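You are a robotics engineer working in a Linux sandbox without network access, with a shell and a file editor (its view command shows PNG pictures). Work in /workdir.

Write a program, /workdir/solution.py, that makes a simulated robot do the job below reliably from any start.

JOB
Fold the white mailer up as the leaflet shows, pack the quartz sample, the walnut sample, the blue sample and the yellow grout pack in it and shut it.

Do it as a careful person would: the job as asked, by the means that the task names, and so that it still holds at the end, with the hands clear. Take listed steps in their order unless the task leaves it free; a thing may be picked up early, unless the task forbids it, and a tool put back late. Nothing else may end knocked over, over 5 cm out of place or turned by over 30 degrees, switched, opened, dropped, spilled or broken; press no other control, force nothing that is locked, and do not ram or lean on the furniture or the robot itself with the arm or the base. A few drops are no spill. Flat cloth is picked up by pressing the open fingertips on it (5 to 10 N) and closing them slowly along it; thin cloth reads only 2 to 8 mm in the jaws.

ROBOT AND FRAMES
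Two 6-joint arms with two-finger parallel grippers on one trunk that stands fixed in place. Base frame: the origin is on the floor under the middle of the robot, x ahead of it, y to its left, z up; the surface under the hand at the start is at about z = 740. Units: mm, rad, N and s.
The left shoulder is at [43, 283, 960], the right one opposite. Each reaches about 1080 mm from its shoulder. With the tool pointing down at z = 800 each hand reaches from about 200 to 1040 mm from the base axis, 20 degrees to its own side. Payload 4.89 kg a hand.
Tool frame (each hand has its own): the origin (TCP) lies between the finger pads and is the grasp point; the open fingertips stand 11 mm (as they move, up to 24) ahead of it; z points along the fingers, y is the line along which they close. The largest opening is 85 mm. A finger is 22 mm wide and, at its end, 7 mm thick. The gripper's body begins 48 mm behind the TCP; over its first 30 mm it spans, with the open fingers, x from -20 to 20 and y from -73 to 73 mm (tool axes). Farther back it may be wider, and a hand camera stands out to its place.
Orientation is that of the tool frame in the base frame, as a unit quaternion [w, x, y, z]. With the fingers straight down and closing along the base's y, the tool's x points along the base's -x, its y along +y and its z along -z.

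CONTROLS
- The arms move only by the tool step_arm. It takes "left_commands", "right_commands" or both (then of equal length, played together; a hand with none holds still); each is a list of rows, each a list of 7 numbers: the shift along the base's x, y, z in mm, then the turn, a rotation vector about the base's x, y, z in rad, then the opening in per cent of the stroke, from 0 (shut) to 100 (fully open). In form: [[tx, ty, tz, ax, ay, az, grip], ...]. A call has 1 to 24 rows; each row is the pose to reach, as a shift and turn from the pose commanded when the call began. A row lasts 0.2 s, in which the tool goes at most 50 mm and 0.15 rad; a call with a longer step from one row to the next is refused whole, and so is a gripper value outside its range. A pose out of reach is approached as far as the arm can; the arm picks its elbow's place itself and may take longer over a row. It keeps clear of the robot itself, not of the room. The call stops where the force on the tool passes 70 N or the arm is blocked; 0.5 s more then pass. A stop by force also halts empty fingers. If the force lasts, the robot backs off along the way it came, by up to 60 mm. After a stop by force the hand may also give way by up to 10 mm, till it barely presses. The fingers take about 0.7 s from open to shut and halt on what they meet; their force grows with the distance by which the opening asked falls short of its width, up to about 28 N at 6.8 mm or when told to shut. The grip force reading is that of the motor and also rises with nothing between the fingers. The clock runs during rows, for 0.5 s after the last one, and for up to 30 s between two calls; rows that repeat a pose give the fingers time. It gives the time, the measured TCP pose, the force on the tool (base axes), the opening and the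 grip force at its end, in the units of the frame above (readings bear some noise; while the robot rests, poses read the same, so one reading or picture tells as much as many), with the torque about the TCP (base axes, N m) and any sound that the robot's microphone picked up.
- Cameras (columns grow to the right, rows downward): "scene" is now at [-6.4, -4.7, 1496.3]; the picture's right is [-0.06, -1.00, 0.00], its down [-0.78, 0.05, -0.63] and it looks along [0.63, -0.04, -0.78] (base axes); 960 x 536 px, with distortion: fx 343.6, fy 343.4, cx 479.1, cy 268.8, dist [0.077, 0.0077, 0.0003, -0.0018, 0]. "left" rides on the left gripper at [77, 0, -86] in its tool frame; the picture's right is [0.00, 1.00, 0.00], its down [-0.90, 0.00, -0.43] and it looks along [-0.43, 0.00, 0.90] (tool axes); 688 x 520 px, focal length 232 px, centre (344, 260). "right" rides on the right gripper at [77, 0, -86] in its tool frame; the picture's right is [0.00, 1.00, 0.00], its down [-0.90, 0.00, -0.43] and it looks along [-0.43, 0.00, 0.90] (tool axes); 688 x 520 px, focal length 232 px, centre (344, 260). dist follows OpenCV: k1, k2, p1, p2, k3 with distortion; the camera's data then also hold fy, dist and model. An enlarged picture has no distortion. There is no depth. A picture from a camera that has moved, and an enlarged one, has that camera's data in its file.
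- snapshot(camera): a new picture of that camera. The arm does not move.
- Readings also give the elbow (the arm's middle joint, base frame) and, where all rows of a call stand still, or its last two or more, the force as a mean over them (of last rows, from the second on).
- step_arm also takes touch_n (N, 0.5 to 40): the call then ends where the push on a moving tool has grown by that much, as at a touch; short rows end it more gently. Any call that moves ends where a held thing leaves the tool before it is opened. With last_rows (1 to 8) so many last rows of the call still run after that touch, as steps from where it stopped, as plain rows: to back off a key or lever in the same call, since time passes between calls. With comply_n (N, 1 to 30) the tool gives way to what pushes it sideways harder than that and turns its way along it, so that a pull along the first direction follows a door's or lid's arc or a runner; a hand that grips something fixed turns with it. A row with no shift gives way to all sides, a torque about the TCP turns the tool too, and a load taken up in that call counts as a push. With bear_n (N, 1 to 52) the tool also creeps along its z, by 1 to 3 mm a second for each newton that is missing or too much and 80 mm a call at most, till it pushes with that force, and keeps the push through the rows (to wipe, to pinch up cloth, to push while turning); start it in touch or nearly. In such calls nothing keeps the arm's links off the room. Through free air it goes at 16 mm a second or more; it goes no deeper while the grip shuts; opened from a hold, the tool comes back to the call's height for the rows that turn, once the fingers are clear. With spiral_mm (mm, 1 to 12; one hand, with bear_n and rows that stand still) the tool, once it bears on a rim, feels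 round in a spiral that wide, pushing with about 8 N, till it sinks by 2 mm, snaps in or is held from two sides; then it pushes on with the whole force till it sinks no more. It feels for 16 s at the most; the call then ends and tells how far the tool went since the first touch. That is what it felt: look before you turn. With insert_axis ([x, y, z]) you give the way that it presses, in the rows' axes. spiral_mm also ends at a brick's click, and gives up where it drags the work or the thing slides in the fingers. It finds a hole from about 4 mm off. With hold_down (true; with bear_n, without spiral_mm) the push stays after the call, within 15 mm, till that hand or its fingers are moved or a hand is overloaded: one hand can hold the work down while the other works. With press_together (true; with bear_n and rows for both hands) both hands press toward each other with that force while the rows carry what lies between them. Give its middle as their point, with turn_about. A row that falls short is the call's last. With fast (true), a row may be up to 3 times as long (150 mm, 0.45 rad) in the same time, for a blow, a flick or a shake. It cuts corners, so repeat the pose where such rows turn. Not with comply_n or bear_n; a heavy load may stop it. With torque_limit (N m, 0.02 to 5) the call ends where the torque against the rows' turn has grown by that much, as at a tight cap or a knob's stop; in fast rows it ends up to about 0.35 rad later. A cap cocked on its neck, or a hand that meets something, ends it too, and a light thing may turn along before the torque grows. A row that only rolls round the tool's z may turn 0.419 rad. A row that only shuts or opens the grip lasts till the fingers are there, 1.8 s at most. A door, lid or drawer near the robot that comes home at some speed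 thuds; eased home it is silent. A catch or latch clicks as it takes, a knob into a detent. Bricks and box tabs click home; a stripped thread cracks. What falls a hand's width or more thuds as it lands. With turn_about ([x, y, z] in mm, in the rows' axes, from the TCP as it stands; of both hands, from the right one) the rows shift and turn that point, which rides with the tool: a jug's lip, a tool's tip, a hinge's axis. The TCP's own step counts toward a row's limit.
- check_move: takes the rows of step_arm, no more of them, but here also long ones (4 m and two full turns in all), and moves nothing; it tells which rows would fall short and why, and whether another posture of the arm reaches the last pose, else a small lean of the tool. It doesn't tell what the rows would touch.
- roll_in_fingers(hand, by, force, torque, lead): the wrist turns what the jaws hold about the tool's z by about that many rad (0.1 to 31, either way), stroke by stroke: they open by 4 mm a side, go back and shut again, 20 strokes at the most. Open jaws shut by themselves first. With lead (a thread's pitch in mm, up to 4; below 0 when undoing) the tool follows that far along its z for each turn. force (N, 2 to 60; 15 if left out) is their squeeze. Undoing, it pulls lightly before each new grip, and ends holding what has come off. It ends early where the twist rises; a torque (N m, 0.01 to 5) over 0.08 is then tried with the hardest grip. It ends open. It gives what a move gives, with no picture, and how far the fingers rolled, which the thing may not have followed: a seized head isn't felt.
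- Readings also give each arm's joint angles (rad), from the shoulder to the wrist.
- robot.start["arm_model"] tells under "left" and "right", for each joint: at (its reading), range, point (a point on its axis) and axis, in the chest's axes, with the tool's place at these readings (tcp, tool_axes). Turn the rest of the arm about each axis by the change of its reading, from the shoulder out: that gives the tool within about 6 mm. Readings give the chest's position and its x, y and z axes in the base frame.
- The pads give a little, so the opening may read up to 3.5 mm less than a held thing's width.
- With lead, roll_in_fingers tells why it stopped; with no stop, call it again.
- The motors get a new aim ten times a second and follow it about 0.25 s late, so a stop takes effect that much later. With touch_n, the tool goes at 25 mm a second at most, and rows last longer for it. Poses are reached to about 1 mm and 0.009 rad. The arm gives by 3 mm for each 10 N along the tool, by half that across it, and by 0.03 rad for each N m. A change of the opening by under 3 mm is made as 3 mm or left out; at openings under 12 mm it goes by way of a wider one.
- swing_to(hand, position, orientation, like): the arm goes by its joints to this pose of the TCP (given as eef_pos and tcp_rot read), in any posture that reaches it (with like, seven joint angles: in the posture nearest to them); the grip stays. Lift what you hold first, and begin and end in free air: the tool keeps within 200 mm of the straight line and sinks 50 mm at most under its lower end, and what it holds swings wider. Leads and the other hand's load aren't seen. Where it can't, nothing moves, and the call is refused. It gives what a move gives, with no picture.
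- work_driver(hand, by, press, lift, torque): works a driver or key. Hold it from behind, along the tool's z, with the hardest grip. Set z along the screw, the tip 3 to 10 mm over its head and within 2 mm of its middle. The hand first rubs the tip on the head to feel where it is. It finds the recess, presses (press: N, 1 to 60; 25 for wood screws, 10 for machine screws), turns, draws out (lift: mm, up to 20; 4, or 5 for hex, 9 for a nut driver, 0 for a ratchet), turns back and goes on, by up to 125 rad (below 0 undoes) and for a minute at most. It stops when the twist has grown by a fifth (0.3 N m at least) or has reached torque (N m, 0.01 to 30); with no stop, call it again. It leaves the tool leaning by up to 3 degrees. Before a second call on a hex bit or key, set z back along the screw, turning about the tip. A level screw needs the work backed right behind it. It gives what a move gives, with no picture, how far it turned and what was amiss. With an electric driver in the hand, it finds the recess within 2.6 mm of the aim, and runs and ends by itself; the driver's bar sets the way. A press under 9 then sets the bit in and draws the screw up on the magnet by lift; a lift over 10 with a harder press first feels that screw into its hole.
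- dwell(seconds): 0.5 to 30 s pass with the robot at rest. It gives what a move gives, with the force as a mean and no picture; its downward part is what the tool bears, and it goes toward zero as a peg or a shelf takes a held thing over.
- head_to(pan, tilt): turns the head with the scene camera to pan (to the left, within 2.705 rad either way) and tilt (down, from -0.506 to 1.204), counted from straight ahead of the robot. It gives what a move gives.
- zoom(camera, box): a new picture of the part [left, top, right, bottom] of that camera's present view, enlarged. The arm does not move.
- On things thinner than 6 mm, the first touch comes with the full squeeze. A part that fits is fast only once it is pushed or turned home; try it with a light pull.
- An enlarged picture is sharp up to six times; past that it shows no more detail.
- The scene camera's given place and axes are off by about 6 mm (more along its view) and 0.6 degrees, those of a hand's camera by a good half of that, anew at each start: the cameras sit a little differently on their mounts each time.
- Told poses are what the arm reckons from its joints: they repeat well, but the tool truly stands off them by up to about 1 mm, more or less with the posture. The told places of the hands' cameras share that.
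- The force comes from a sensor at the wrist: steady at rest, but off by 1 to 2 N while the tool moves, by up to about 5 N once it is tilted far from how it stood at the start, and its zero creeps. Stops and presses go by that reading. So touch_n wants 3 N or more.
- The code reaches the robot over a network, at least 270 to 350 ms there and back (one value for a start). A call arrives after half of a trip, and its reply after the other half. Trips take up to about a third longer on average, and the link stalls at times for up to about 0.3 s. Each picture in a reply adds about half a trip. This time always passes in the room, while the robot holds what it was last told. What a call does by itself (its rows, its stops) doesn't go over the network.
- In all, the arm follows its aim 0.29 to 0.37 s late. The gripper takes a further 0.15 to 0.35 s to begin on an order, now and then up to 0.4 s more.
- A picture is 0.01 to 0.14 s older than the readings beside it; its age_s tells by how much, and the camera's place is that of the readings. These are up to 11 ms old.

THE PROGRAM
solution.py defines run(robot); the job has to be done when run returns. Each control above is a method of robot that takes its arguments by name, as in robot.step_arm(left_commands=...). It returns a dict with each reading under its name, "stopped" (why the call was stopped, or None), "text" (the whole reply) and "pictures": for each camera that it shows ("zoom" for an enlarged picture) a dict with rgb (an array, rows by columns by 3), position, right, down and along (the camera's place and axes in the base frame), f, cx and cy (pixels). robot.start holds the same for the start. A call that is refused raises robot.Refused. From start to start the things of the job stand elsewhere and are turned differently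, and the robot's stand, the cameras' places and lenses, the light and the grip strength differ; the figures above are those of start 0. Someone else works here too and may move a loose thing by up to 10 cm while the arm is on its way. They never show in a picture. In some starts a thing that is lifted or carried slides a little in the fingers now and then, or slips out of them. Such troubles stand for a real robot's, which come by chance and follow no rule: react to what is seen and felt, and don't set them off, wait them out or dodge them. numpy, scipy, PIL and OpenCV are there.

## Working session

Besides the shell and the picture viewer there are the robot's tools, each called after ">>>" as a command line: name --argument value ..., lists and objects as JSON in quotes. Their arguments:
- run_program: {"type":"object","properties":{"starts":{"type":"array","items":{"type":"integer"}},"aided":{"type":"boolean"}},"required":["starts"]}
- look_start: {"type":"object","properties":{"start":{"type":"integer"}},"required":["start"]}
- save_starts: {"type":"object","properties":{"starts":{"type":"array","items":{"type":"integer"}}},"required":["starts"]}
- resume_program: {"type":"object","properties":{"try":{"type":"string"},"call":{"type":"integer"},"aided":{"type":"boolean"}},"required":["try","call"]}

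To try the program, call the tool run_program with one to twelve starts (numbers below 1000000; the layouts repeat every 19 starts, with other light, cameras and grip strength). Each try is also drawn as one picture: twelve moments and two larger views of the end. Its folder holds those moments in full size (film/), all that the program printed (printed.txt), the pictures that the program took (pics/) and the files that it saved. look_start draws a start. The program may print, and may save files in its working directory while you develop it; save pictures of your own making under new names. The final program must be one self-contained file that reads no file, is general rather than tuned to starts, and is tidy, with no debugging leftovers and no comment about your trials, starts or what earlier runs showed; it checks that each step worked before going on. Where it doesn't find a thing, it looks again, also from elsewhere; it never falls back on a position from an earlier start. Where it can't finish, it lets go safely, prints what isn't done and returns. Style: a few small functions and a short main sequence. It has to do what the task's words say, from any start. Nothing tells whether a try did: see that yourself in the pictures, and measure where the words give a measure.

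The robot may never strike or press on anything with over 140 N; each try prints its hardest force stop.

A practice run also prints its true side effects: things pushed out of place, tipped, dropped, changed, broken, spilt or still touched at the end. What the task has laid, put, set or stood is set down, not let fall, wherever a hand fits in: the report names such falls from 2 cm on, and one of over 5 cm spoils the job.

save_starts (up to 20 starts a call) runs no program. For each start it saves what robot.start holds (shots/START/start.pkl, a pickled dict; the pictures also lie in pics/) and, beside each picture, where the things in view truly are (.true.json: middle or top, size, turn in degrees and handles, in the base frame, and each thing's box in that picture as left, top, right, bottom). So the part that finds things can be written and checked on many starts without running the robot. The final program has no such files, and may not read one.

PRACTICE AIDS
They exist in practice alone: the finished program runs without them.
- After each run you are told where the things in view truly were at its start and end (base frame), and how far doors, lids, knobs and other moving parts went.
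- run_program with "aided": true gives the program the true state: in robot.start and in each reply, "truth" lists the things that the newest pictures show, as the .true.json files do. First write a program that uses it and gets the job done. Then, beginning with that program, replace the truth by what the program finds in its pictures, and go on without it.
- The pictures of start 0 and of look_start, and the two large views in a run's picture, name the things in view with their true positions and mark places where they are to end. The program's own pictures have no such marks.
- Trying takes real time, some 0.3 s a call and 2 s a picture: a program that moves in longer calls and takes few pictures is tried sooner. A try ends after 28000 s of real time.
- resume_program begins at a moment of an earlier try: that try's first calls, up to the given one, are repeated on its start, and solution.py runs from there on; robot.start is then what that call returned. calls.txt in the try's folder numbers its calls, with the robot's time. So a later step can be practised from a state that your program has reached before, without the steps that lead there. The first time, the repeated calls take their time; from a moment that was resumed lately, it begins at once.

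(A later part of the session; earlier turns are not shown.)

```bash
cd /workdir && cat dev/steps.py
```

```text
U, V, Z = np.eye(3)
HAND = {1: 'right', -1: 'left'}
def sin(a): return np.sin(np.radians(a))
def cos(a): return np.cos(np.radians(a))
def vec(*a): return np.array(a, float)
UPRIGHT = tool(-Z, -V)

def go(g, s, path, **kw):
    return g.go(**{HAND[s]: path}, **kw)

def here(g, s):
    p, R = g.cmd[HAND[s]]; grip = g.grip[HAND[s]]
    return g.M.T @ (p + R[:, 2] * tip_ahead(grip) - g.o), g.M.T @ R, grip

def shifted(w, d):
    return (w[0] + d, w[1], w[2])

def touching(point, n, R):
    """Shut fingers whose foremost corner lies on the plane through point with the normal n."""
    return (point + n * (11 * abs(n @ R[:, 0]) + 7 * abs(n @ R[:, 1])), R, 0)

def over(g, s, w, z=130):
    """Waypoints from the present pose up to z and across to above w."""
    p, R, grip = here(g, s)
    if p[2] < 5 and grip > 0: grip = min(100, grip + 8)
    return [(p + 18 * Z, R, grip)] * (2 if p[2] < 5 else 0) + [(vec(p[0], p[1], max(z, p[2])), R, grip), (vec(w[0][0], w[0][1], max(z, w[0][2])), w[1], w[2])]

def hold(g, s, u, v, R, grip=100, z=130, deep=8):
    w = (vec(u, v, 12), R, grip)
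    go(g, s, over(g, s, w, z) + [w])
    go(g, s, [shifted(w, -(12 + deep) * Z)], step=4); g.log('hold', [HAND[s]])

def park(g, s, z=130):
    go(g, s, over(g, s, (vec(s * 300, -40, 170), UPRIGHT, 0), z))

def look(g, *names, at=(0, 40, 30), half=300):
    g.ang(*names, at=at, half=half); g.frame_truth()

def edge_v(g, u=0):
    """Where the table's front edge crosses the line u of the mailer's frame."""
    return (g.edge - g.o[0] - g.M[0, 0] * u) / g.M[0, 1]

def drag(g, centre, yaw=-90, v=0, gain=1.15):
    start = [(vec(s * 145, v, 12), UPRIGHT, 0) for s in (-1, 1)]
    g.go(*[over(g, s, w) + [w] for s, w in zip((-1, 1), start)])
    g.go(*[[shifted(w, -15 * Z)] for w in start], step=4)
    shift = gain * g.M.T @ (vec(*centre, TABLE) - g.o)
    turn = gain * Rot.from_matrix(g.M.T @ Rot.from_euler('z', yaw, degrees=True).as_matrix()).as_rotvec()
    def moved(w, f):
        T = Rot.from_rotvec(f * turn).as_matrix()
        return (T @ (w[0] - 15 * Z) + f * shift, T @ w[1], 0)
    g.go(*[[moved(w, f) for f in np.linspace(0, 1, 7)[1:]] for w in start], step=6); g.log('dragged')
    g.go(*[[shifted(moved(w, 1), z * Z) for z in (15, 115)] for w in start], step=20)
    g.frame(centre, yaw); look(g)

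def on_wall(e, u, a, R, r=55):
    """Shut fingers on the outer face of the front (e = -1) or back (e = 1) wall, folded by a."""
    out, n = vec(0, e * cos(a), sin(a)), vec(0, e * sin(a), -cos(a))
    return touching(vec(u, e * 66.5, 1.5) + r * out + 1.5 * n, n, R)

def front_wall(g, s, most=155):
    R = tool((0, sin(30), -cos(30)), s * U)
    def push(a):
        out, n = vec(0, -cos(a), sin(a)), vec(0, -sin(a), -cos(a))
        if a < 60:
            return (vec(s * 70, -66.5, 1.5) + 73 * out + 1.5 * n + 14 * R[:, 2] + 7 * vec(0, -cos(30), -sin(30)), R, 0)
        return on_wall(-1, s * 70, a, R, 59 if a < 100 else 55)
    hold(g, -s, -s * 38, 30, UPRIGHT)
    w = shifted(push(0), -15 * V)
    go(g, s, over(g, s, w) + [w])
    go(g, s, [push(a) for a in (0, 10, 20, 30, 45, 60, 75, 90, 105, 120, 130, 140, most)], step=6)
    g.robot.dwell(seconds=4); g.log('front'); g.ang('front wall')
    go(g, s, [push(a) for a in (130, 110, 90, 70)] + [shifted(push(70), vec(0, -10, 60))], step=10); look(g, 'front wall')

def leaning(s, lean=45):
    """Fingers pointing inward and down from the side s, the camera to the front."""
    return tool((-s * sin(lean), 0, -cos(lean)), -V)

def rocked(g, w, tilt):
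    T = Rot.from_rotvec(np.radians(tilt) * -g.M[1]).as_matrix(); pivot = vec(0, edge_v(g), 0)
    return (pivot + T @ (w[0] - pivot), T @ w[1], w[2])

def under_tuck(s, a, r=216):
    R = leaning(s, np.interp(a, (80, 130), (52, 25))); n = vec(0, sin(a), -cos(a))
    edge = vec(s * 92, 66.5 + r * cos(a), 1.5 + r * sin(a)) + 1.5 * n
    return (edge + 20 * R[:, 2] + np.interp(a, (80, 130), (0, -10)) * s * U + n * (11 * abs(n @ R[:, 0]) + 7 * abs(n @ R[:, 1]) + 20 * max(0, -n @ R[:, 2]) * (a < 90)), R, 0)

def clamp(g, s, u):
    R = tool(-Z, s * U); p = here(g, s)[0]
    go(g, s, over(g, s, (vec(p[0], -25, 0), R, 50), 110) + [(vec(s * u, -25, 110), R, 50)])
    hold(g, s, s * u, -3, R, grip=50, deep=5, z=110)

def hold_aside(g, s):
    hold(g, s, s * 232, 25, tool(-Z, s * U), grip=62, z=110)

def back_wall(g, s, most=155):
    R = leaning(s, 52)
    w = (vec(s * 125, 280, 12), R, 0)
    go(g, s, over(g, s, w, 100) + [w])
    clamp(g, -s, 10); held = here(g, -s)
    go(g, -s, [rocked(g, held, t) for t in (3, 6, 9, 12)]); g.log('rock')
    go(g, s, [(vec(s * 76, 280, 12), R, 0)], step=15); g.log('under')
    go(g, -s, [rocked(g, held, t) for t in (9, 6, 3, 0)])
    go(g, s, [under_tuck(s, a) for a in (10, 20, 30, 45, 60, 75, 60, 45, 30, 18)], step=15)
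    hold_aside(g, -s); look(g, 'back wall', 'lid', at=(0, 80, 60))
    go(g, s, [under_tuck(s, a) for a in (30, 45, 60, 75, 90, 105, 120, 138)], step=15); g.robot.dwell(seconds=3); g.log('back'); g.ang('back wall', 'lid', at=(0, 80, 60))
    go(g, s, [under_tuck(s, a) for a in (120, 105, 90, 75, 60)], step=15); look(g, 'back wall', 'lid', at=(0, 80, 60))
    push = lambda a: on_wall(1, s * 30, a, behind(s, np.interp(a, (90, 140), (48, 25))))
    w = shifted(push(65), 25 * V)
    go(g, s, [shifted(under_tuck(s, 60), 60 * V), shifted(w, vec(0, 60, 60)), w])
    go(g, s, [push(a) for a in (65, 80, 95, 110, 120, 130, 140, most)], step=6); g.robot.dwell(seconds=4); g.log('back'); g.ang('back wall', 'lid', at=(0, 80, 60))
    go(g, s, [push(a) for a in (130, 110, 90, 70)] + [shifted(push(70), 30 * V)], step=10); look(g, 'back wall', 'lid', at=(0, 80, 60))

def behind(s, lean):
    return tool((0, -sin(lean), -cos(lean)), s * U)

def ear(g, s, e, most=148):
    def push(b, back=0):
        n = s * U * sin(b) + e * V * cos(b)
        lean = np.interp(b, (20, 80, 130), (0, 30, 40))
        R = leaning(s, 50 if e > 0 else lean)
        return touching(vec(s * 105, e * 67, 16) + 48 * (s * U * cos(b) - e * V * sin(b)) + (1.5 + back) * n, n, R)
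    if e > 0:
        w = shifted(push(-20, 14), s * 60 * U)
        go(g, s, [shifted(w, vec(0, 40, 40)), w, push(-20, 14)])
    else:
        w = push(-20, 28); go(g, s, over(g, s, w, 110) + [w])
    name = ('left', 'right')[s > 0] + (' front ear', ' back ear')[e > 0]
    go(g, s, [push(b) for b in (-20, 0, 20, 40, 60, 80, 100, 120, 135, most)], step=8); g.robot.dwell(seconds=4); g.log(name); g.ang(name, at=(s * 100, e * 50, 40), half=150)
    go(g, s, [push(b) for b in (135, 120, 100, 80, 65)] + [shifted(push(65), vec(s * 50, 0, 30))], step=10); g.ang(name, at=(s * 100, e * 50, 40), half=150)

def right_walls(g, s):
    R = tool(-Z, -V); w = on_wall(-1, s * 70, 55, R)
    go(g, s, over(g, s, w, 110) + [w]); go(g, s, [on_wall(-1, s * 70, a, R) for a in (75, 91, 91, 75)], step=6)
    R = behind(s, 48); w = on_wall(1, s * 70, 60, R)
    go(g, s, over(g, s, (vec(s * 260, -40, 0), UPRIGHT, 0), 110) + [(vec(s * 260, 200, 90), R, 0), shifted(w, 50 * V), w])
    go(g, s, [on_wall(1, s * 70, a, R) for a in (75, 91, 91, 75)], step=6)
    go(g, s, [shifted(w, 50 * V), (vec(s * 260, 200, 90), R, 0)]); look(g, 'back wall', 'front wall')

def under_side(s, a, v):
    R = tool((-s * sin(35), -sin(12), -cos(35)), -V); n = vec(s * sin(a), 0, -cos(a))
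    edge = vec(s * (108.3 + 152 * cos(a)), v, 1.5 + 152 * sin(a)) + 1.5 * n
    if a < 35:
        return (edge + 16 * R[:, 2] + 8 * vec(s * cos(35), 0, -sin(35)), R, 0)
    return touching(edge - 22 * vec(s * cos(a), 0, sin(a)), n, R)

def astride(s, inner, outer, z):
    return (vec(s * (inner + outer) / 2, 0, z), UPRIGHT, (outer - inner) / .85)

def side_up(g, s):
    w = shifted(under_side(s, 0, -42), s * 20 * U)
    go(g, s, over(g, s, w, 110) + [w])
    names = [('left', 'right')[s > 0] + n for n in (' outer wall', ' wall top', ' inner wall')]
    go(g, s, [under_side(s, a, -42) for a in (0, 5, 10)], step=8); g.log('side')
    go(g, s, [under_side(s, *a) for a in ((20, -42), (33, -38), (45, -30), (60, -15), (75, 0), (88, 0))], step=10); g.log('side'); look(g, *names, at=(s * 100, 0, 60), half=180)
    go(g, s, [astride(s, 121, 121, 133)] + [astride(s, 121, 121 + w, 133) for w in (15, 30, 45, 60, 72, 72)])

def side_roll(g, s):
    names = [('left', 'right')[s > 0] + n for n in (' outer wall', ' wall top', ' inner wall')]
    def roll(b, outer):
        u = 105 - 58 * sin(b) + 1.5 * cos(b) + 7 * (b < 90)
        return astride(s, u, outer or u + 72, 76 + 58 * cos(b) + 1.5 * sin(b))
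    go(g, s, [roll(*b) for b in ((0, 0), (15, 0), (30, 0), (45, 0), (60, 0), (75, 0), (90, 0), (105, 117), (120, 112), (130, 111))], step=6); g.log('roll'); g.ang(*names, at=(s * 100, 0, 60), half=180)
    go(g, s, [astride(s, 64, 111, 26), astride(s, 70, 111, 16)], step=5)
    for k in range(3):
        go(g, s, [astride(s, u, 110.5, 16) for u in (75, 80, 85, 90, 95, 100, 100)] + [astride(s, 104.5, 104.5, 16)] * 3)
        g.log('shut'); print(g.r[HAND[s] + '_grip_force'], {k: v for k, v in g.r.items() if 'hear' in k or 'sound' in k}); heard = 'click' in g.r['text']; g.ang(*names, at=(s * 100, 0, 60), half=180)
        go(g, s, [astride(s, 72, 116, 16)] * 3)
        if heard: break
    go(g, s, [astride(s, 72, 116, 95)], step=20); g.ang(*names, at=(s * 100, 0, 60), half=180)

def seat(g, s):
    names = [('left', 'right')[s > 0] + n for n in (' outer wall', ' wall top', ' inner wall')]
    R = UPRIGHT
    go(g, s, [(vec(s * 103, 0, 95), R, 0)] * 3 + [(vec(s * 103, 0, 82), R, 0)])
    go(g, s, [(vec(s * 103, 0, 68), R, 0)], step=4); g.robot.dwell(seconds=4); g.log('seat'); g.ang(*names, at=(s * 100, 0, 60), half=180)
    go(g, s, [(vec(s * 103, 0, 100), R, 0)], step=10); g.ang(*names, at=(s * 100, 0, 60), half=180)
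```

```bash
cd /workdir && cat dev/steps2.py; cat dev/e10.py; cat dev/rect.py; cat dev/mont.py
```

```text
def slide_box(g, s, centre):
    clamp(g, s, 0); w = here(g, s)
    shift = 1.1 * g.M.T @ (vec(*centre, TABLE) - g.o)
    go(g, s, [shifted(w, shift)], step=8); g.log('slid', [HAND[s]])
    g.frame(centre, -90); p, R, grip = here(g, s)
    go(g, s, over(g, s, (p, R, 58), 110) + [(vec(0, -30, 110), R, 58), (vec(s * 280, -30, 130), UPRIGHT, 0)]); look(g)

def pack(g, name, s, u, floor):
    g.zoom((s * 380, 0, 0), 250); t = g.truth[name]
    c = g.M.T @ (vec(*t['centre']) - g.o); a = np.radians(t['yaw']); ax = g.M.T @ vec(np.cos(a), np.sin(a), 0)
    if ax[1] > 0: ax = -ax
    def held(ax): return tool(-Z * cos(7) - ax * sin(7), ax)
    wide, tight = (t['size'][1] + 22) / .85, (t['size'][1] - 8) / .85
    w = (vec(c[0], c[1], 4.5), held(ax), wide); w = shifted(w, -1.0 * ax)
    go(g, s, over(g, s, w, 110) + [shifted(w, 30 * Z)]); go(g, s, [w], step=12); f0 = g.force(HAND[s])
    go(g, s, [(w[0], w[1], tight)] * 3)
    go(g, s, [(w[0] + 10 * Z, w[1], tight)], step=10); g.robot.dwell(seconds=.5); g.log('lifted ' + name, [HAND[s]]); print(f0, g.r[HAND[s] + '_grip_force'])
    R = held(-V)
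    go(g, s, [(w[0] + 100 * Z, w[1], tight), (vec(s * 230, -12, 105), R, tight), (vec(u, -12, 105), R, tight), (vec(u, 5, 100), R, tight)], step=30)
    go(g, s, [(vec(u, 5, floor + 14), R, tight)], step=15)
    go(g, s, [(vec(u, 5, floor - 2), R, tight)], step=3, touch_n=5); g.log('down', [HAND[s]])
    p = here(g, s)[0]; free = (t['size'][1] + 7) / .85
    go(g, s, [(p, R, free)] * 3)
    go(g, s, [(vec(u, 5, 100), R, free), (vec(u, -15, 110), R, free), (vec(s * 280, -30, 130), UPRIGHT, free)], step=25)
    look(g); print('      ', {k: g.truth[name][k] for k in ('centre', 'yaw', 'tilt')})

def on_tuck(s, lid, tuck, d=45):
    """The point on the tuck's middle plane d from its crease, its way out and its outer normal."""
    a, b = lid, lid + tuck
    out, n = vec(0, -sin(b), cos(b)), vec(0, cos(b), sin(b))
    return vec(s, 66.5, 74.5) + 128.4 * vec(0, -sin(a), cos(a)) + d * out, out, n

def grip_tuck(s, tuck, grip):
    p, out, n = on_tuck(s * 25, 0, tuck, 30)
    return (p, tool(-out, s * U), grip)

def wing(g, s, most=154):
    R = leaning(s, 55)
    def push(b, back=0):
        n = s * U * sin(b) + V * cos(b)
        return touching(vec(s * 97.3, 66.5, 150) + 45 * (s * U * cos(b) - V * sin(b)) + (1.5 + back) * n, n, R)
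    w = push(0, 15)
    go(g, s, [(vec(s * 280, -30, 150), R, 0), (vec(s * 220, w[0][1], 150), R, 0), w])
    go(g, s, [push(b) for b in (0, 20, 40, 60, 80, 100, 120, 140, most)], step=8); g.robot.dwell(seconds=4); g.log('wing'); g.ang(at=(s * 60, 50, 150), half=150)
    go(g, s, [push(b) for b in (135, 120, 100, 80, 65)] + [shifted(push(65), vec(s * 50, -20, 0)), (vec(s * 280, -30, 150), UPRIGHT, 0)], step=12); g.ang(at=(s * 60, 50, 150), half=150)

def take_tuck(g, s):
    w = grip_tuck(s, 0, 70)
    go(g, s, [(vec(s * 280, -30, 300), UPRIGHT, 70), shifted(w, 68 * Z), shifted(w, 4 * V)], step=30)
    go(g, s, [grip_tuck(s, 0, x) for x in (50, 30, 15, 0, 0, 0)]); g.log('tuck held', [HAND[s]])

def leave_tuck(g, s, tuck=0):
    w = grip_tuck(s, tuck, 35)
    go(g, s, [w] * 3 + [shifted(w, -70 * w[1][:, 2]), (vec(s * 280, -30, 300), UPRIGHT, 0), (vec(s * 280, -30, 150), UPRIGHT, 0)], step=30)

def wings(g):
    take_tuck(g, -1); wing(g, 1); leave_tuck(g, -1); look(g)
    take_tuck(g, 1); wing(g, -1)

def shut_lid(g, s=1):
    R = tool((s * .5, -.5, -.707), -V); w = touching(vec(-s * 5, 68.5, 45), V, R)
    go(g, -s, [(vec(-s * 280, -30, 150), R, 0), (vec(-s * 220, 130, 100), R, 0), shifted(w, 30 * V), w]); g.log('stop')
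    go(g, s, [grip_tuck(s, a, 0) for a in range(12, 73, 12)], step=25); g.robot.dwell(seconds=3); g.log('tuck'); g.ang('lid', at=(0, 30, 150), half=200)
    go(g, s, [grip_tuck(s, a, 0) for a in (60, 50, 42)], step=25)
    w = grip_tuck(s, 42, 35)
    go(g, s, [w] * 3 + [shifted(w, -60 * w[1][:, 2])], step=30); g.ang('lid', at=(0, 30, 150), half=200)
    def push(lid, tuck, back=0):
        lean = np.interp(lid + tuck, (42, 170), (-30, 22)); R = tool((0, sin(lean), -cos(lean)), -V)
        p, out, n = on_tuck(-s * 5, lid, tuck, 38 + 11 * cos(max(0, lid + tuck - 90 - lean)))
        return touching(p + (1.5 + back) * n, n, R)
    w = push(0, 40, 15)
    go(g, s, [(vec(0, 0, 300), UPRIGHT, 0), shifted(w, 40 * Z), w])
    for seq in (((0, 40), (1, 55), (3, 70), (6, 85)), ((12, 93), (20, 98), (30, 103)), ((40, 107), (50, 110), (56, 110)), ((62, 109), (67, 107))):
        go(g, s, [push(*a) for a in seq], step=10); g.log('lid'); g.ang('lid', at=(0, 0, 100), half=200)
    w = push(67, 107, 25); go(g, s, [w], step=8); g.ang('lid', at=(0, 0, 100), half=200)
    go(g, s, [(w[0] + 80 * Z, UPRIGHT, 0), (vec(0, -35, 165), UPRIGHT, 0)])
    go(g, s, [(vec(0, -35, 100), UPRIGHT, 0)], step=10); go(g, s, [(vec(0, -40, 73), UPRIGHT, 0)], step=4); print(g.r.get('heard')); g.robot.dwell(seconds=4); g.log('press'); g.ang('lid', at=(0, 0, 100), half=200)
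    go(g, s, [(vec(0, -40, 110), UPRIGHT, 0)], step=6); go(g, s, [(vec(s * 280, -30, 150), UPRIGHT, 0)])
    go(g, -s, [shifted(here(g, -s), vec(0, 30, 0)), (vec(-s * 280, 130, 150), R, 0)]); look(g, 'lid', at=(0, 0, 100), half=200)

def run(robot):
    g = Rig(robot); g.frame((570, 2), -90); g.edge = 395; g.grip['right'] = 0
    shut_lid(g)
import json, pickle, numpy as np, cv2
from PIL import Image
def proj(p, X):
    X = X - np.array(p['position']); z = X @ np.array(p['along']); x = X @ np.array(p['right']) / z; y = X @ np.array(p['down']) / z
    if 'dist' in p:
        k1,k2,p1,p2,k3 = p['dist']; r2 = x*x+y*y; s = 1+k1*r2+k2*r2*r2+k3*r2**3
        x, y = x*s+2*p1*x*y+p2*(r2+2*x*x), y*s+p1*(r2+2*y*y)+2*p2*x*y
    return p['cx']+p['f']*x, p['cy']+p.get('fy',p['f'])*y
if __name__ == '__main__':
    W=np.zeros((5*300,4*400,3),np.uint8)
    for s in range(19):
        p=pickle.load(open(f'shots/{s}/start.pkl','rb'))['pictures']['scene']
        Y,X=np.meshgrid(np.arange(700,-700,-3.5),np.arange(1300,250,-3.5))
        a,b=proj(p,np.dstack([X,Y,X*0+740]))
        o=cv2.remap(np.array(p['rgb']),a.astype('f'),b.astype('f'),cv2.INTER_LINEAR)
        for x in (400,500,600): cv2.line(o,(0,int((1300-x)/3.5)),(30,int((1300-x)/3.5)),(255,0,0),1); cv2.line(o,(185,int((1300-x)/3.5)),(215,int((1300-x)/3.5)),(255,0,0),1)
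        cv2.putText(o,f"{s} {p.get('model')}",(5,20),0,.6,(255,255,0),2)
        W[300*(s//4):300*(s//4)+300,400*(s%4):400*(s%4)+400]=o
    Image.fromarray(W).save('pics/tables.png')
import sys
from PIL import Image
out, cols, w = sys.argv[1], int(sys.argv[2]), int(sys.argv[3])
crop=None; fs=sys.argv[4:]
if fs[0].count(',')==3: crop=tuple(map(int,fs[0].split(','))); fs=fs[1:]
ims=[Image.open(f).convert('RGB') for f in fs]
if crop: ims=[i.crop(crop) for i in ims]
ims=[i.resize((w,int(i.height*w/i.width)),Image.LANCZOS) for i in ims]
h=max(i.height for i in ims); rows=-(-len(ims)//cols)
M=Image.new('RGB',(w*cols,h*rows))
for k,i in enumerate(ims): M.paste(i,(k%cols*w,k//cols*h))
M.save(out)
```

```bash
cd /workdir && ls runs/028_start18/pics | head -80 && python3 dev/mont.py pics/m1.png 2 800 runs/028_start18/pics/006*.png runs/028_start18/pics/020*.png runs/028_start18/pics/061*.png runs/028_start18/pics/115*.png
```

```text
000_left.json
000_left.png
000_right.json
000_right.png
000_scene.json
000_scene.png
006_zoom.json
006_zoom.png
017_zoom.json
017_zoom.png
020_zoom.json
020_zoom.png
028_zoom.json
028_zoom.png
044_zoom.json
044_zoom.png
050_zoom.json
050_zoom.png
053_zoom.json
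053_zoom.png
058_zoom.json
058_zoom.png
061_zoom.json
061_zoom.png
064_zoom.json
064_zoom.png
071_zoom.json
071_zoom.png
073_zoom.json
073_zoom.png
080_zoom.json
080_zoom.png
082_zoom.json
082_zoom.png
084_zoom.json
084_zoom.png
089_zoom.json
089_zoom.png
096_zoom.json
096_zoom.png
098_zoom.json
098_zoom.png
104_zoom.json
104_zoom.png
106_zoom.json
106_zoom.png
115_zoom.json
115_zoom.png
123_zoom.json
123_zoom.png
127_zoom.json
127_zoom.png
129_zoom.json
129_zoom.png
131_zoom.json
131_zoom.png
134_zoom.json
134_zoom.png
136_zoom.json
136_zoom.png
139_zoom.json
139_zoom.png
141_zoom.json
141_zoom.png
```

View /workdir/pics/m1.png

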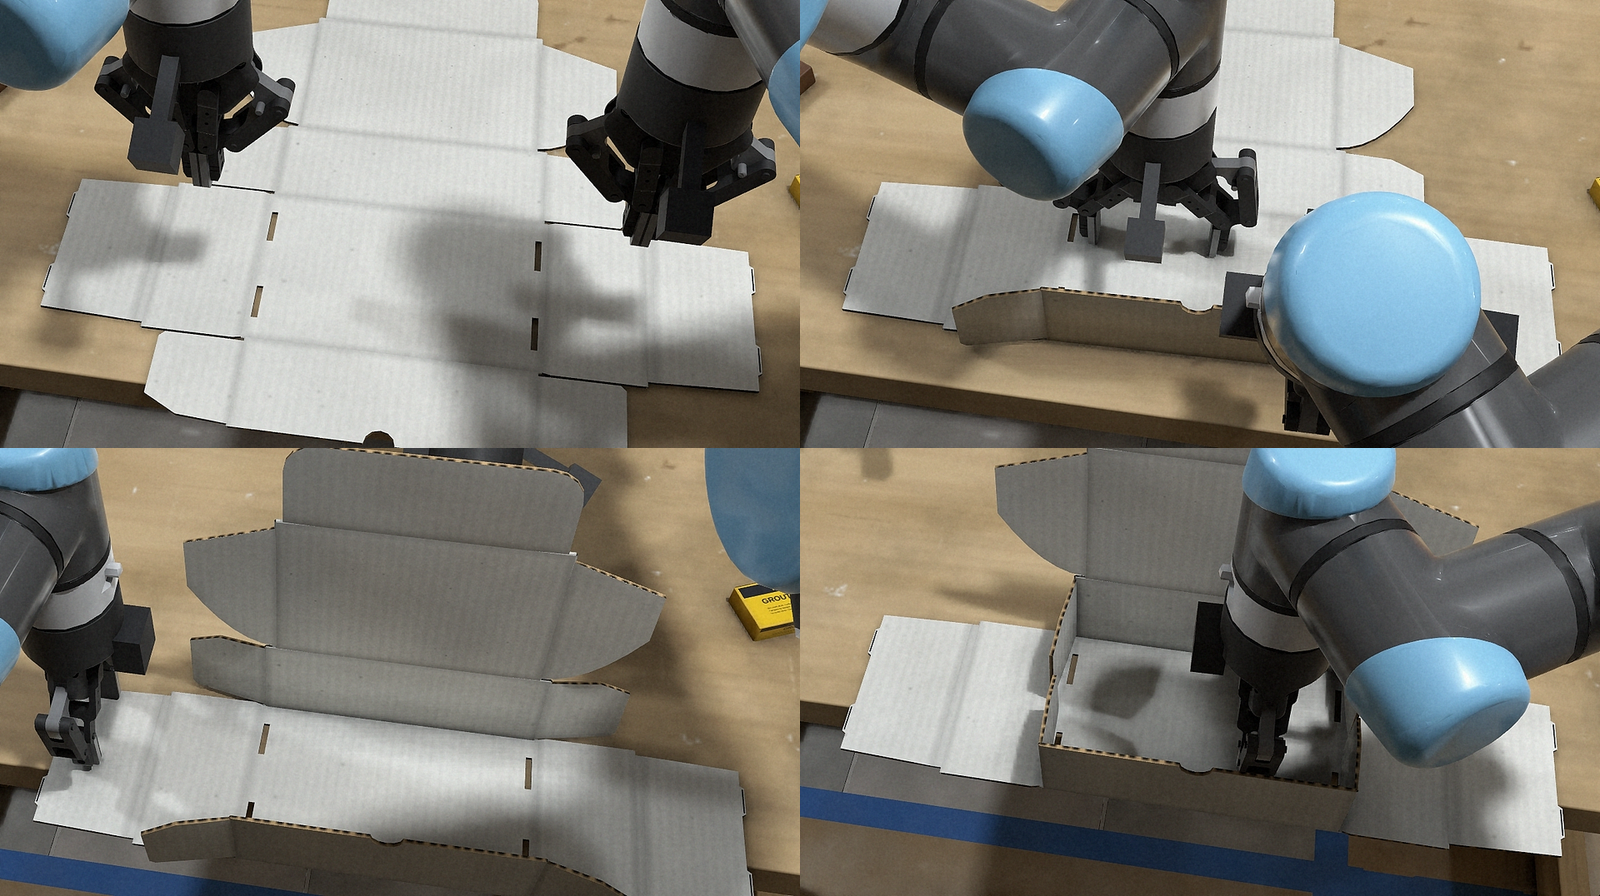

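View /workdir/pics/tables.png

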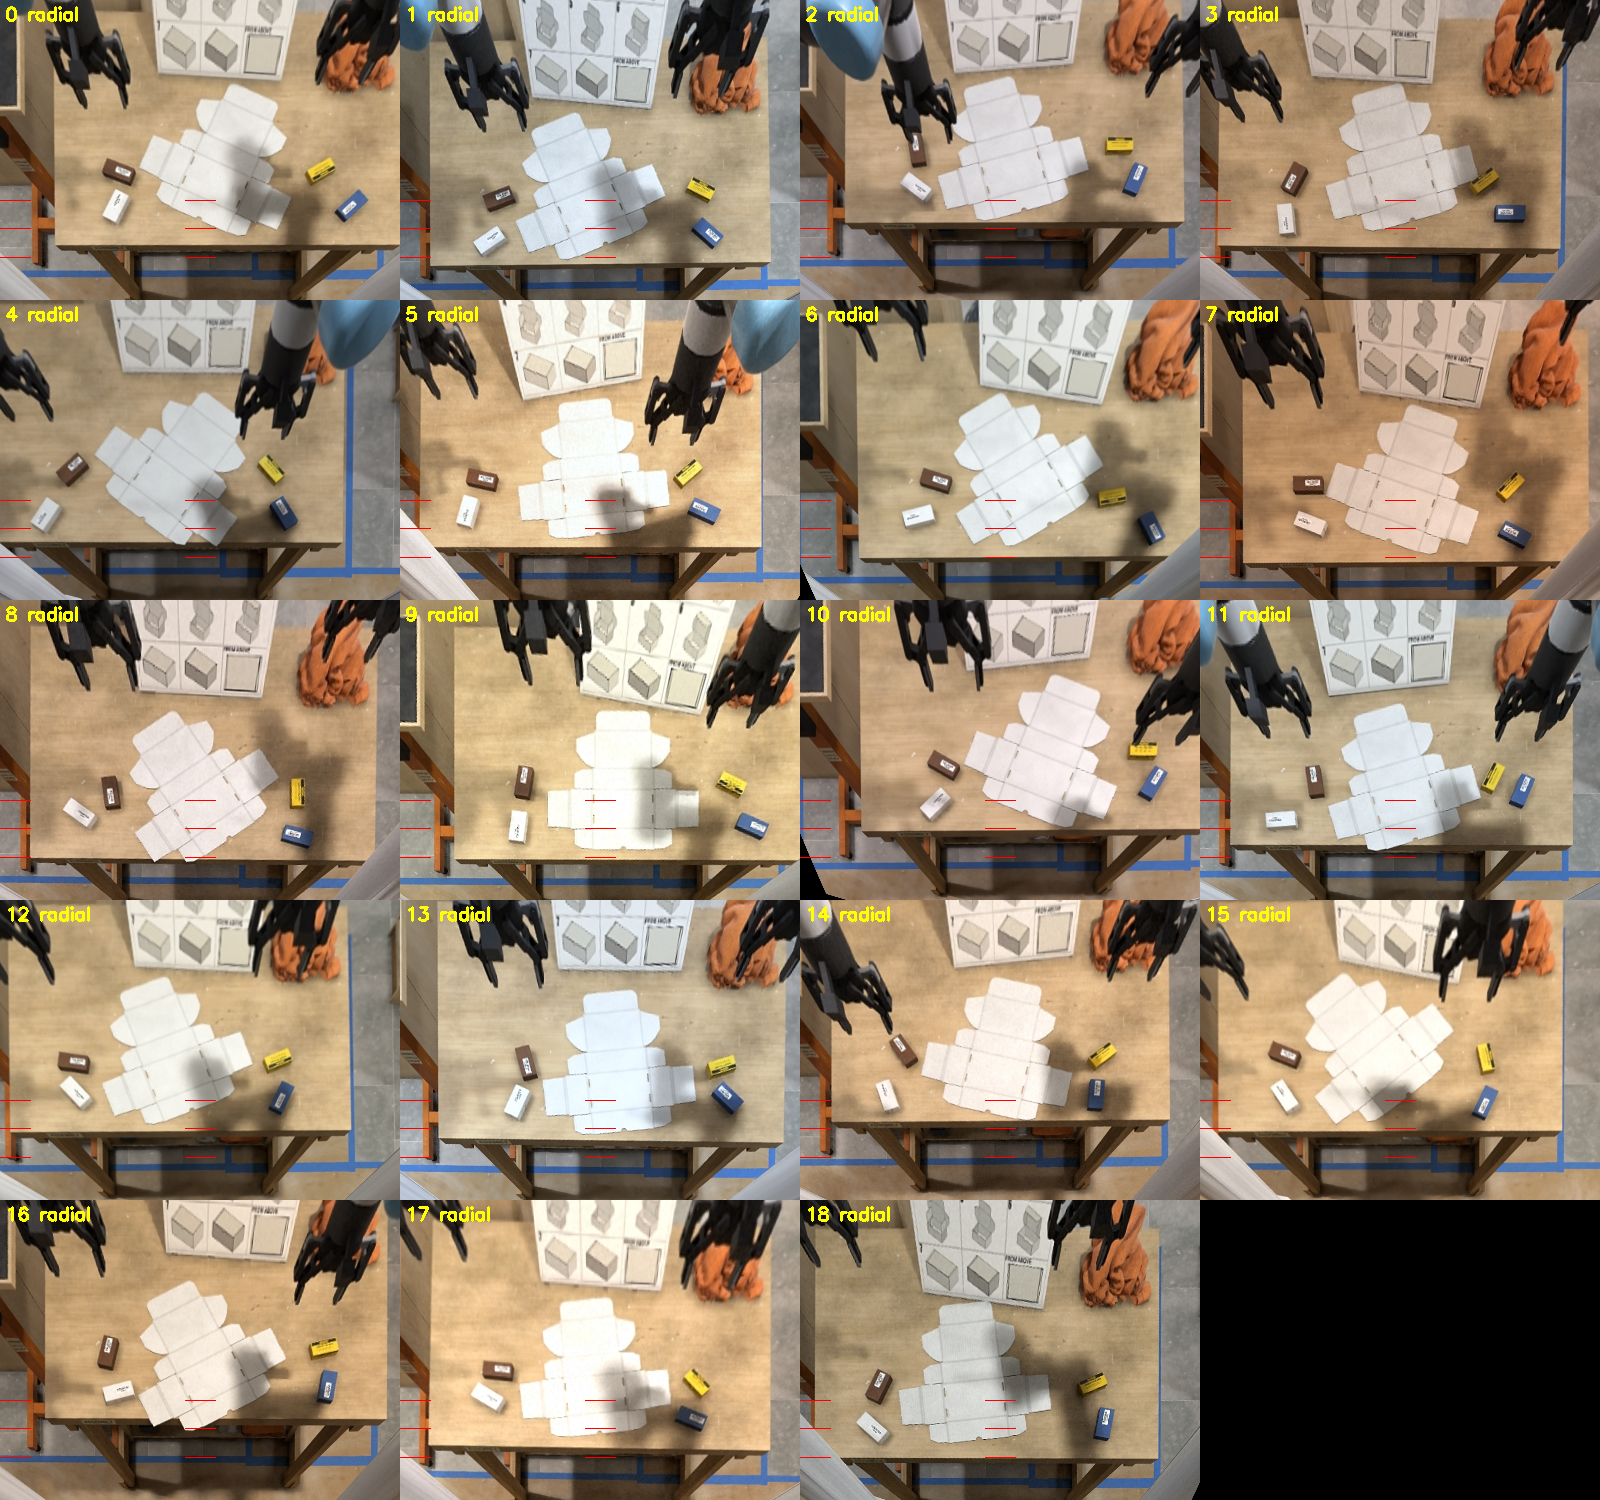

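```bash
cd /workdir && ls runs/03[234]_start18/pics | grep png | tr '\n' ' '; python3 dev/mont.py pics/m1.png 2 800 runs/032_start18/pics/215*.png runs/033_start18/pics/223*.png runs/033_start18/pics/249*.png runs/033_start18/pics/275*.png runs/033_start18/pics/286*.png runs/034_start18/pics/325*.png; cat runs/028_start18/pics/006_zoom.json; python3 -c "
import json;d=json.load(open('shots/3/pics/000_scene.true.json'));print(json.dumps(d)[:3000])"
```

```text
171_scene.png 177_zoom.png 179_zoom.png 186_zoom.png 191_zoom.png 195_zoom.png 199_zoom.png 202_zoom.png 205_zoom.png 209_zoom.png 212_zoom.png 215_zoom.png 217_scene.png 223_zoom.png 224_zoom.png 236_zoom.png 237_zoom.png 249_zoom.png 250_zoom.png 262_zoom.png 263_zoom.png 275_zoom.png 282_zoom.png 284_zoom.png 286_zoom.png 293_zoom.png 295_zoom.png 298_zoom.png 303_zoom.png 297_scene.png 301_zoom.png 304_zoom.png 307_zoom.png 309_zoom.png 312_zoom.png 314_zoom.png 316_zoom.png 321_zoom.png 325_zoom.png {"position": [-10.5, 11.7, 1492.1], "right": [0.1529, -0.9882, 0.0], "down": [-0.8003, -0.1238, -0.5867], "along": [0.5798, 0.0897, -0.8098], "f": 1459.4, "cx": 378.0, "cy": 305.3, "age_s": 0.097}{"time_s": 0.0, "things": [{"name": "white mailer", "centre": [664.0, 4.0, 741.0], "size": [216.0, 133.0, 3.0], "yaw": -74.0, "tilt": 0, "foot_top_z": [740.0, 743.0], "box": [430, 216, 533, 277]}, {"name": "quartz sample", "centre": [523.0, 400.0, 750.0], "size": [100.0, 50.0, 20.0], "yaw": -174.0, "tilt": 0, "foot_top_z": [740.0, 760.0], "box": [274, 269, 310, 314]}, {"name": "white mailer inside", "top": [668.0, 5.0, 743.0], "size": [172.0, 106.0], "yaw": -74.0}, {"name": "walnut sample", "centre": [666.0, 375.0, 749.0], "size": [100.0, 50.0, 19.0], "yaw": 152.0, "tilt": 0, "foot_top_z": [740.0, 759.0], "box": [297, 221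, 345, 262]}, {"name": "blue sample", "centre": [552.0, -368.0, 749.0], "size": [100.0, 50.0, 18.0], "yaw": 89.0, "tilt": 0, "foot_top_z": [740.0, 758.0], "box": [625, 270, 680, 293]}, {"name": "yellow grout pack", "centre": [662.0, -278.0, 749.0], "size": [90.0, 45.0, 18.0], "yaw": -52.0, "tilt": 0, "foot_top_z": [740.0, 758.0], "box": [580, 227, 622, 260]}, {"name": "white mailer left inner wall", "centre": [601.0, 219.0, 741.0], "handles": [[594.0, 246.0, 741.0]], "moves": "turns", "axis": [0.96, 0.28, 0.0], "pivot": [612.0, 184.0, 741.0], "now": 0.0, "shut_open": [90.0, 0.0], "box": [366, 241, 406, 290]}, {"name": "white mailer right inner wall", "centre": [727.0, -211.0, 741.0], "handles": [[734.0, -239.0, 741.0]], "moves": "turns", "axis": [-0.96, -0.28, 0.0], "pivot": [717.0, -177.0, 741.0], "now": 0.0, "shut_open": [90.0, 0.0], "box": [545, 205, 591, 248]}, {"name": "white mailer left wall top", "centre": [612.0, 181.0, 741.0], "moves": "turns", "axis": [0.96, 0.28, 0.0], "pivot": [613.0, 178.0, 741.0], "now": 0.0, "shut_open": [90.0, 0.0], "box": [397, 241, 409, 283]}, {"name": "white mailer right wall top", "centre": [716.0, -174.0, 741.0], "moves": "turns", "axis": [-0.96, -0.28, 0.0], "pivot": [715.0, -170.0, 741.0], "now": 0.0, "shut_open": [90.0, 0.0], "box": [543, 210, 565, 248]}, {"name": "white mailer left outer wall", "centre": [624.0, 143.0, 741.0], "moves": "turns", "axis": [0.96, 0.28, 0.0], "pivot": [634.0, 108.0, 741.0], "now": -0.0, "shut_open": [90.0, 0.0], "box": [399, 234, 442, 284]}, {"name": "white mailer right outer wall", "centre": [705.0, -135.0, 741.0], "moves": "turns", "axis": [-0.96, -0.28, 0.0], "pivot": [694.0, -100.0, 741.0], "now": -0.0, "shut_open": [90.0, 0.0], "box": [515, 210, 563, 256]}, {"name": "white mailer left back ear",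 "centre": [724.0, 162.0, 741.0], "handles": [[713.0, 184.0, 741.0]], "moves": "turns", "axis": [0.96, 0.28, 0.0], "pivot": [734.0, 133.0, 741.0], "now": 0.0, "shut_open": [90.0, 0.0], "box": [402, 213, 431, 238]}, {"name": "white mailer right front ear", "centre": [604.0, -154.0, 741.0], "handles": [[615.0, -177.0, 741.0]], "moves": "turns", "axis": [-0.96, -0.28, 0.0], "pivot": [594.0, -126.0, 741.0], "now": -0.0, "shut_open": [90.0, 0.0], "box": [532, 251, 566, 280]}, {"name": "white mailer left front ear", "centre": [529.0, 105.0, 741.0], "handles": [[526.0, 13
```

View /workdir/pics/m1.png

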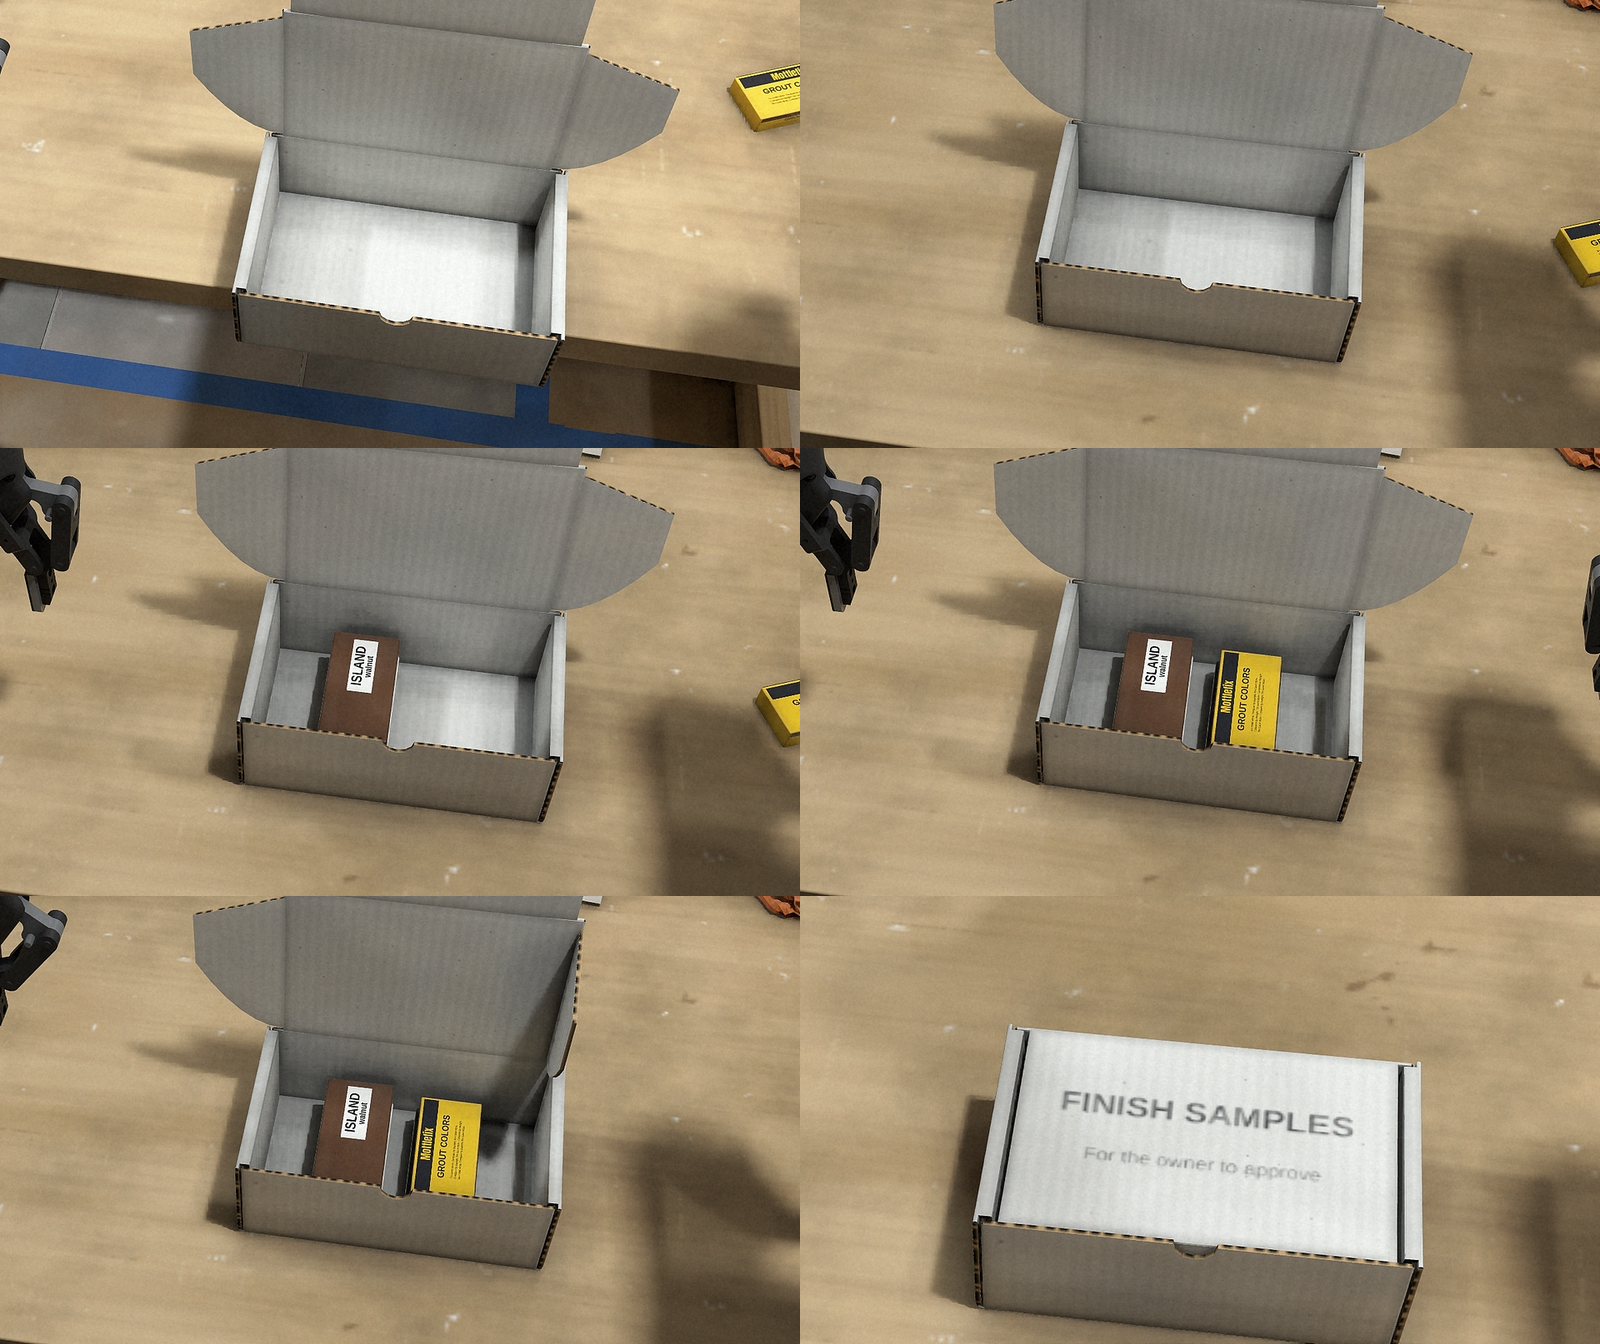

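```bash
cd /workdir && ls -la --time-style=full-iso runs/ | tail -9; ls runs/034_start18; tail -3 runs/034_start18/calls.txt; tail -2 runs/028_start18/calls.txt; cat dev/geom.py | head -60; python3 - <<'E'
import json,pickle,numpy as np
for s in range(19):
    d=json.load(open(f'shots/{s}/pics/000_scene.true.json'))['things']
    T={t['name']:t for t in d}
    st=pickle.load(open(f'shots/{s}/start.pkl','rb'))
    m=T['white mailer']
    print(s,m['centre'],m['yaw'],m['size'],[ (k.split()[0],[int(x) for x in t['centre'][:2]],int(t['yaw'])) for k,t in T.items() if 'mailer' not in k], np.round(st['left_eef_pos']),np.round(st['right_eef_pos']))
print(st.keys()); print({k:v for k,v in st['pictures']['left'].items() if k!='rgb'});print({k:v for k,v in st['pictures']['scene'].items() if k!='rgb'})
E
```

```text
drwxr-xr-x  4 agent agent 4096 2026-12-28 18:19:09.732150128 +0000 026_start18
drwxr-xr-x  4 agent agent 4096 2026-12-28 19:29:10.748303671 +0000 027_start18
drwxr-xr-x  4 agent agent 4096 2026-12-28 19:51:53.172353467 +0000 028_start18
drwxr-xr-x  4 agent agent 4096 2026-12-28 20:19:53.608414885 +0000 029_start18
drwxr-xr-x  4 agent agent 4096 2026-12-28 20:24:52.564425812 +0000 030_start18
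drwxr-xr-x  4 agent agent 4096 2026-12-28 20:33:02.420443716 +0000 031_start18
drwxr-xr-x  4 agent agent 4096 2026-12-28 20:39:34.468458045 +0000 032_start18
drwxr-xr-x  4 agent agent 4096 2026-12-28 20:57:06.360496491 +0000 033_start18
drwxr-xr-x  4 agent agent 4096 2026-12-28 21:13:50.384533187 +0000 034_start18
calls.txt
film
film.png
pics
printed.txt
solution.py
270 673.8 s step_arm
271 676.7 s step_arm
272 677.1 s zoom
109 300.5 s step_arm
110 300.9 s zoom
import json, pickle, numpy as np, cv2
from PIL import Image
from collections import defaultdict
P=defaultdict(lambda: defaultdict(list))
for s in range(19):
    T = {}
    for c in ['scene','left','right']:
        for t in json.load(open(f'shots/{s}/pics/000_{c}.true.json'))['things']:
            T[t['name']] = t
    m=T['white mailer']; a=np.radians(m['yaw']); R=np.array([[np.cos(a),np.sin(a),0],[-np.sin(a),np.cos(a),0],[0,0,1]])
    for n,t in T.items():
        if 'moves' in t:
            P[n]['c'].append(R@(np.array(t['centre'])-m['centre']))
            P[n]['p'].append(R@(np.array(t['pivot'])-m['centre']))
            P[n]['a'].append(R@(np.array(t['axis'])))
            P[n]['so'].append(t['shut_open'])
            if 'handles' in t: P[n]['h'].append(R@(np.array(t['handles'][0])-m['centre']))
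for n in sorted(P):
    print(n.ljust(32), len(P[n]['c']), {k:np.round(np.mean(v,0),1).tolist() for k,v in P[n].items()})
# rectified view
j=json.load(open('runs/002_start0/pics/006_zoom.json')); print(j)
im=np.array(Image.open('runs/002_start0/pics/006_zoom.png'))
a=np.radians(-114); c=np.array([652,-54,743.])
S=2.5
U,V=np.meshgrid(np.arange(-300,300,1/S),np.arange(380,-180,-1/S))
X=c+U[...,None]*np.array([np.cos(a),np.sin(a),0])+V[...,None]*np.array([-np.sin(a),np.cos(a),0])-j['position']
z=X@j['along']; px=j['cx']+j['f']*(X@j['right'])/z; py=j['cy']+j['f']*(X@j['down'])/z
o=cv2.remap(im,px.astype('f'),py.astype('f'),cv2.INTER_CUBIC)
Image.fromarray(o).save('pics/rect0.png')
0 [652.0, -54.0, 741.0] -114.0 [216.0, 133.0, 3.0] [('quartz', [561, 282], -27), ('walnut', [681, 273], -111), ('blue', [566, -518], 132), ('yellow', [683, -412], 119)] [623. 217. 992.] [ 629. -303. 1028.]
1 [585.0, 32.0, 741.0] -68.0 [216.0, 133.0, 3.0] [('quartz', [467, 381], -56), ('walnut', [616, 349], -70), ('blue', [487, -373], -132), ('yellow', [639, -352], -118)] [ 577.  221. 1006.] [ 567. -200. 1071.]
2 [712.0, -46.0, 741.0] -75.0 [216.0, 133.0, 3.0] [('quartz', [653, 291], -127), ('walnut', [785, 290], 9), ('blue', [680, -470], -23), ('yellow', [800, -415], -90)] [580. 171. 982.] [ 640. -381. 1024.]
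3 [664.0, 4.0, 741.0] -74.0 [216.0, 133.0, 3.0] [('quartz', [523, 400], -174), ('walnut', [666, 375], 152), ('blue', [552, -368], 89), ('yellow', [662, -278], -52)] [610. 341. 983.] [ 698. -303. 1011.]
4 [627.0, 111.0, 741.0] -127.0 [216.0, 133.0, 3.0] [('quartz', [522, 516], 145), ('walnut', [676, 426], -48), ('blue', [531, -290], 33), ('yellow', [678, -247], -138)] [603. 401. 973.] [ 541. -146.  994.]
5 [619.0, 35.0, 741.0] -84.0 [216.0, 133.0, 3.0] [('quartz', [554, 470], 164), ('walnut', [667, 422], -102), ('blue', [557, -345], 65), ('yellow', [688, -289], -49)] [676. 365. 979.] [ 539. -154.  999.]
6 [617.0, -96.0, 741.0] -60.0 [216.0, 133.0, 3.0] [('quartz', [522, 283], 104), ('walnut', [643, 224], -108), ('blue', [478, -509], -153), ('yellow', [582, -374], 99)] [ 603.  191. 1079.] [ 654. -448. 1027.]Traceback (most recent call last):
  File "<stdin>", line 7, in <module>
KeyError: 'yaw'
```

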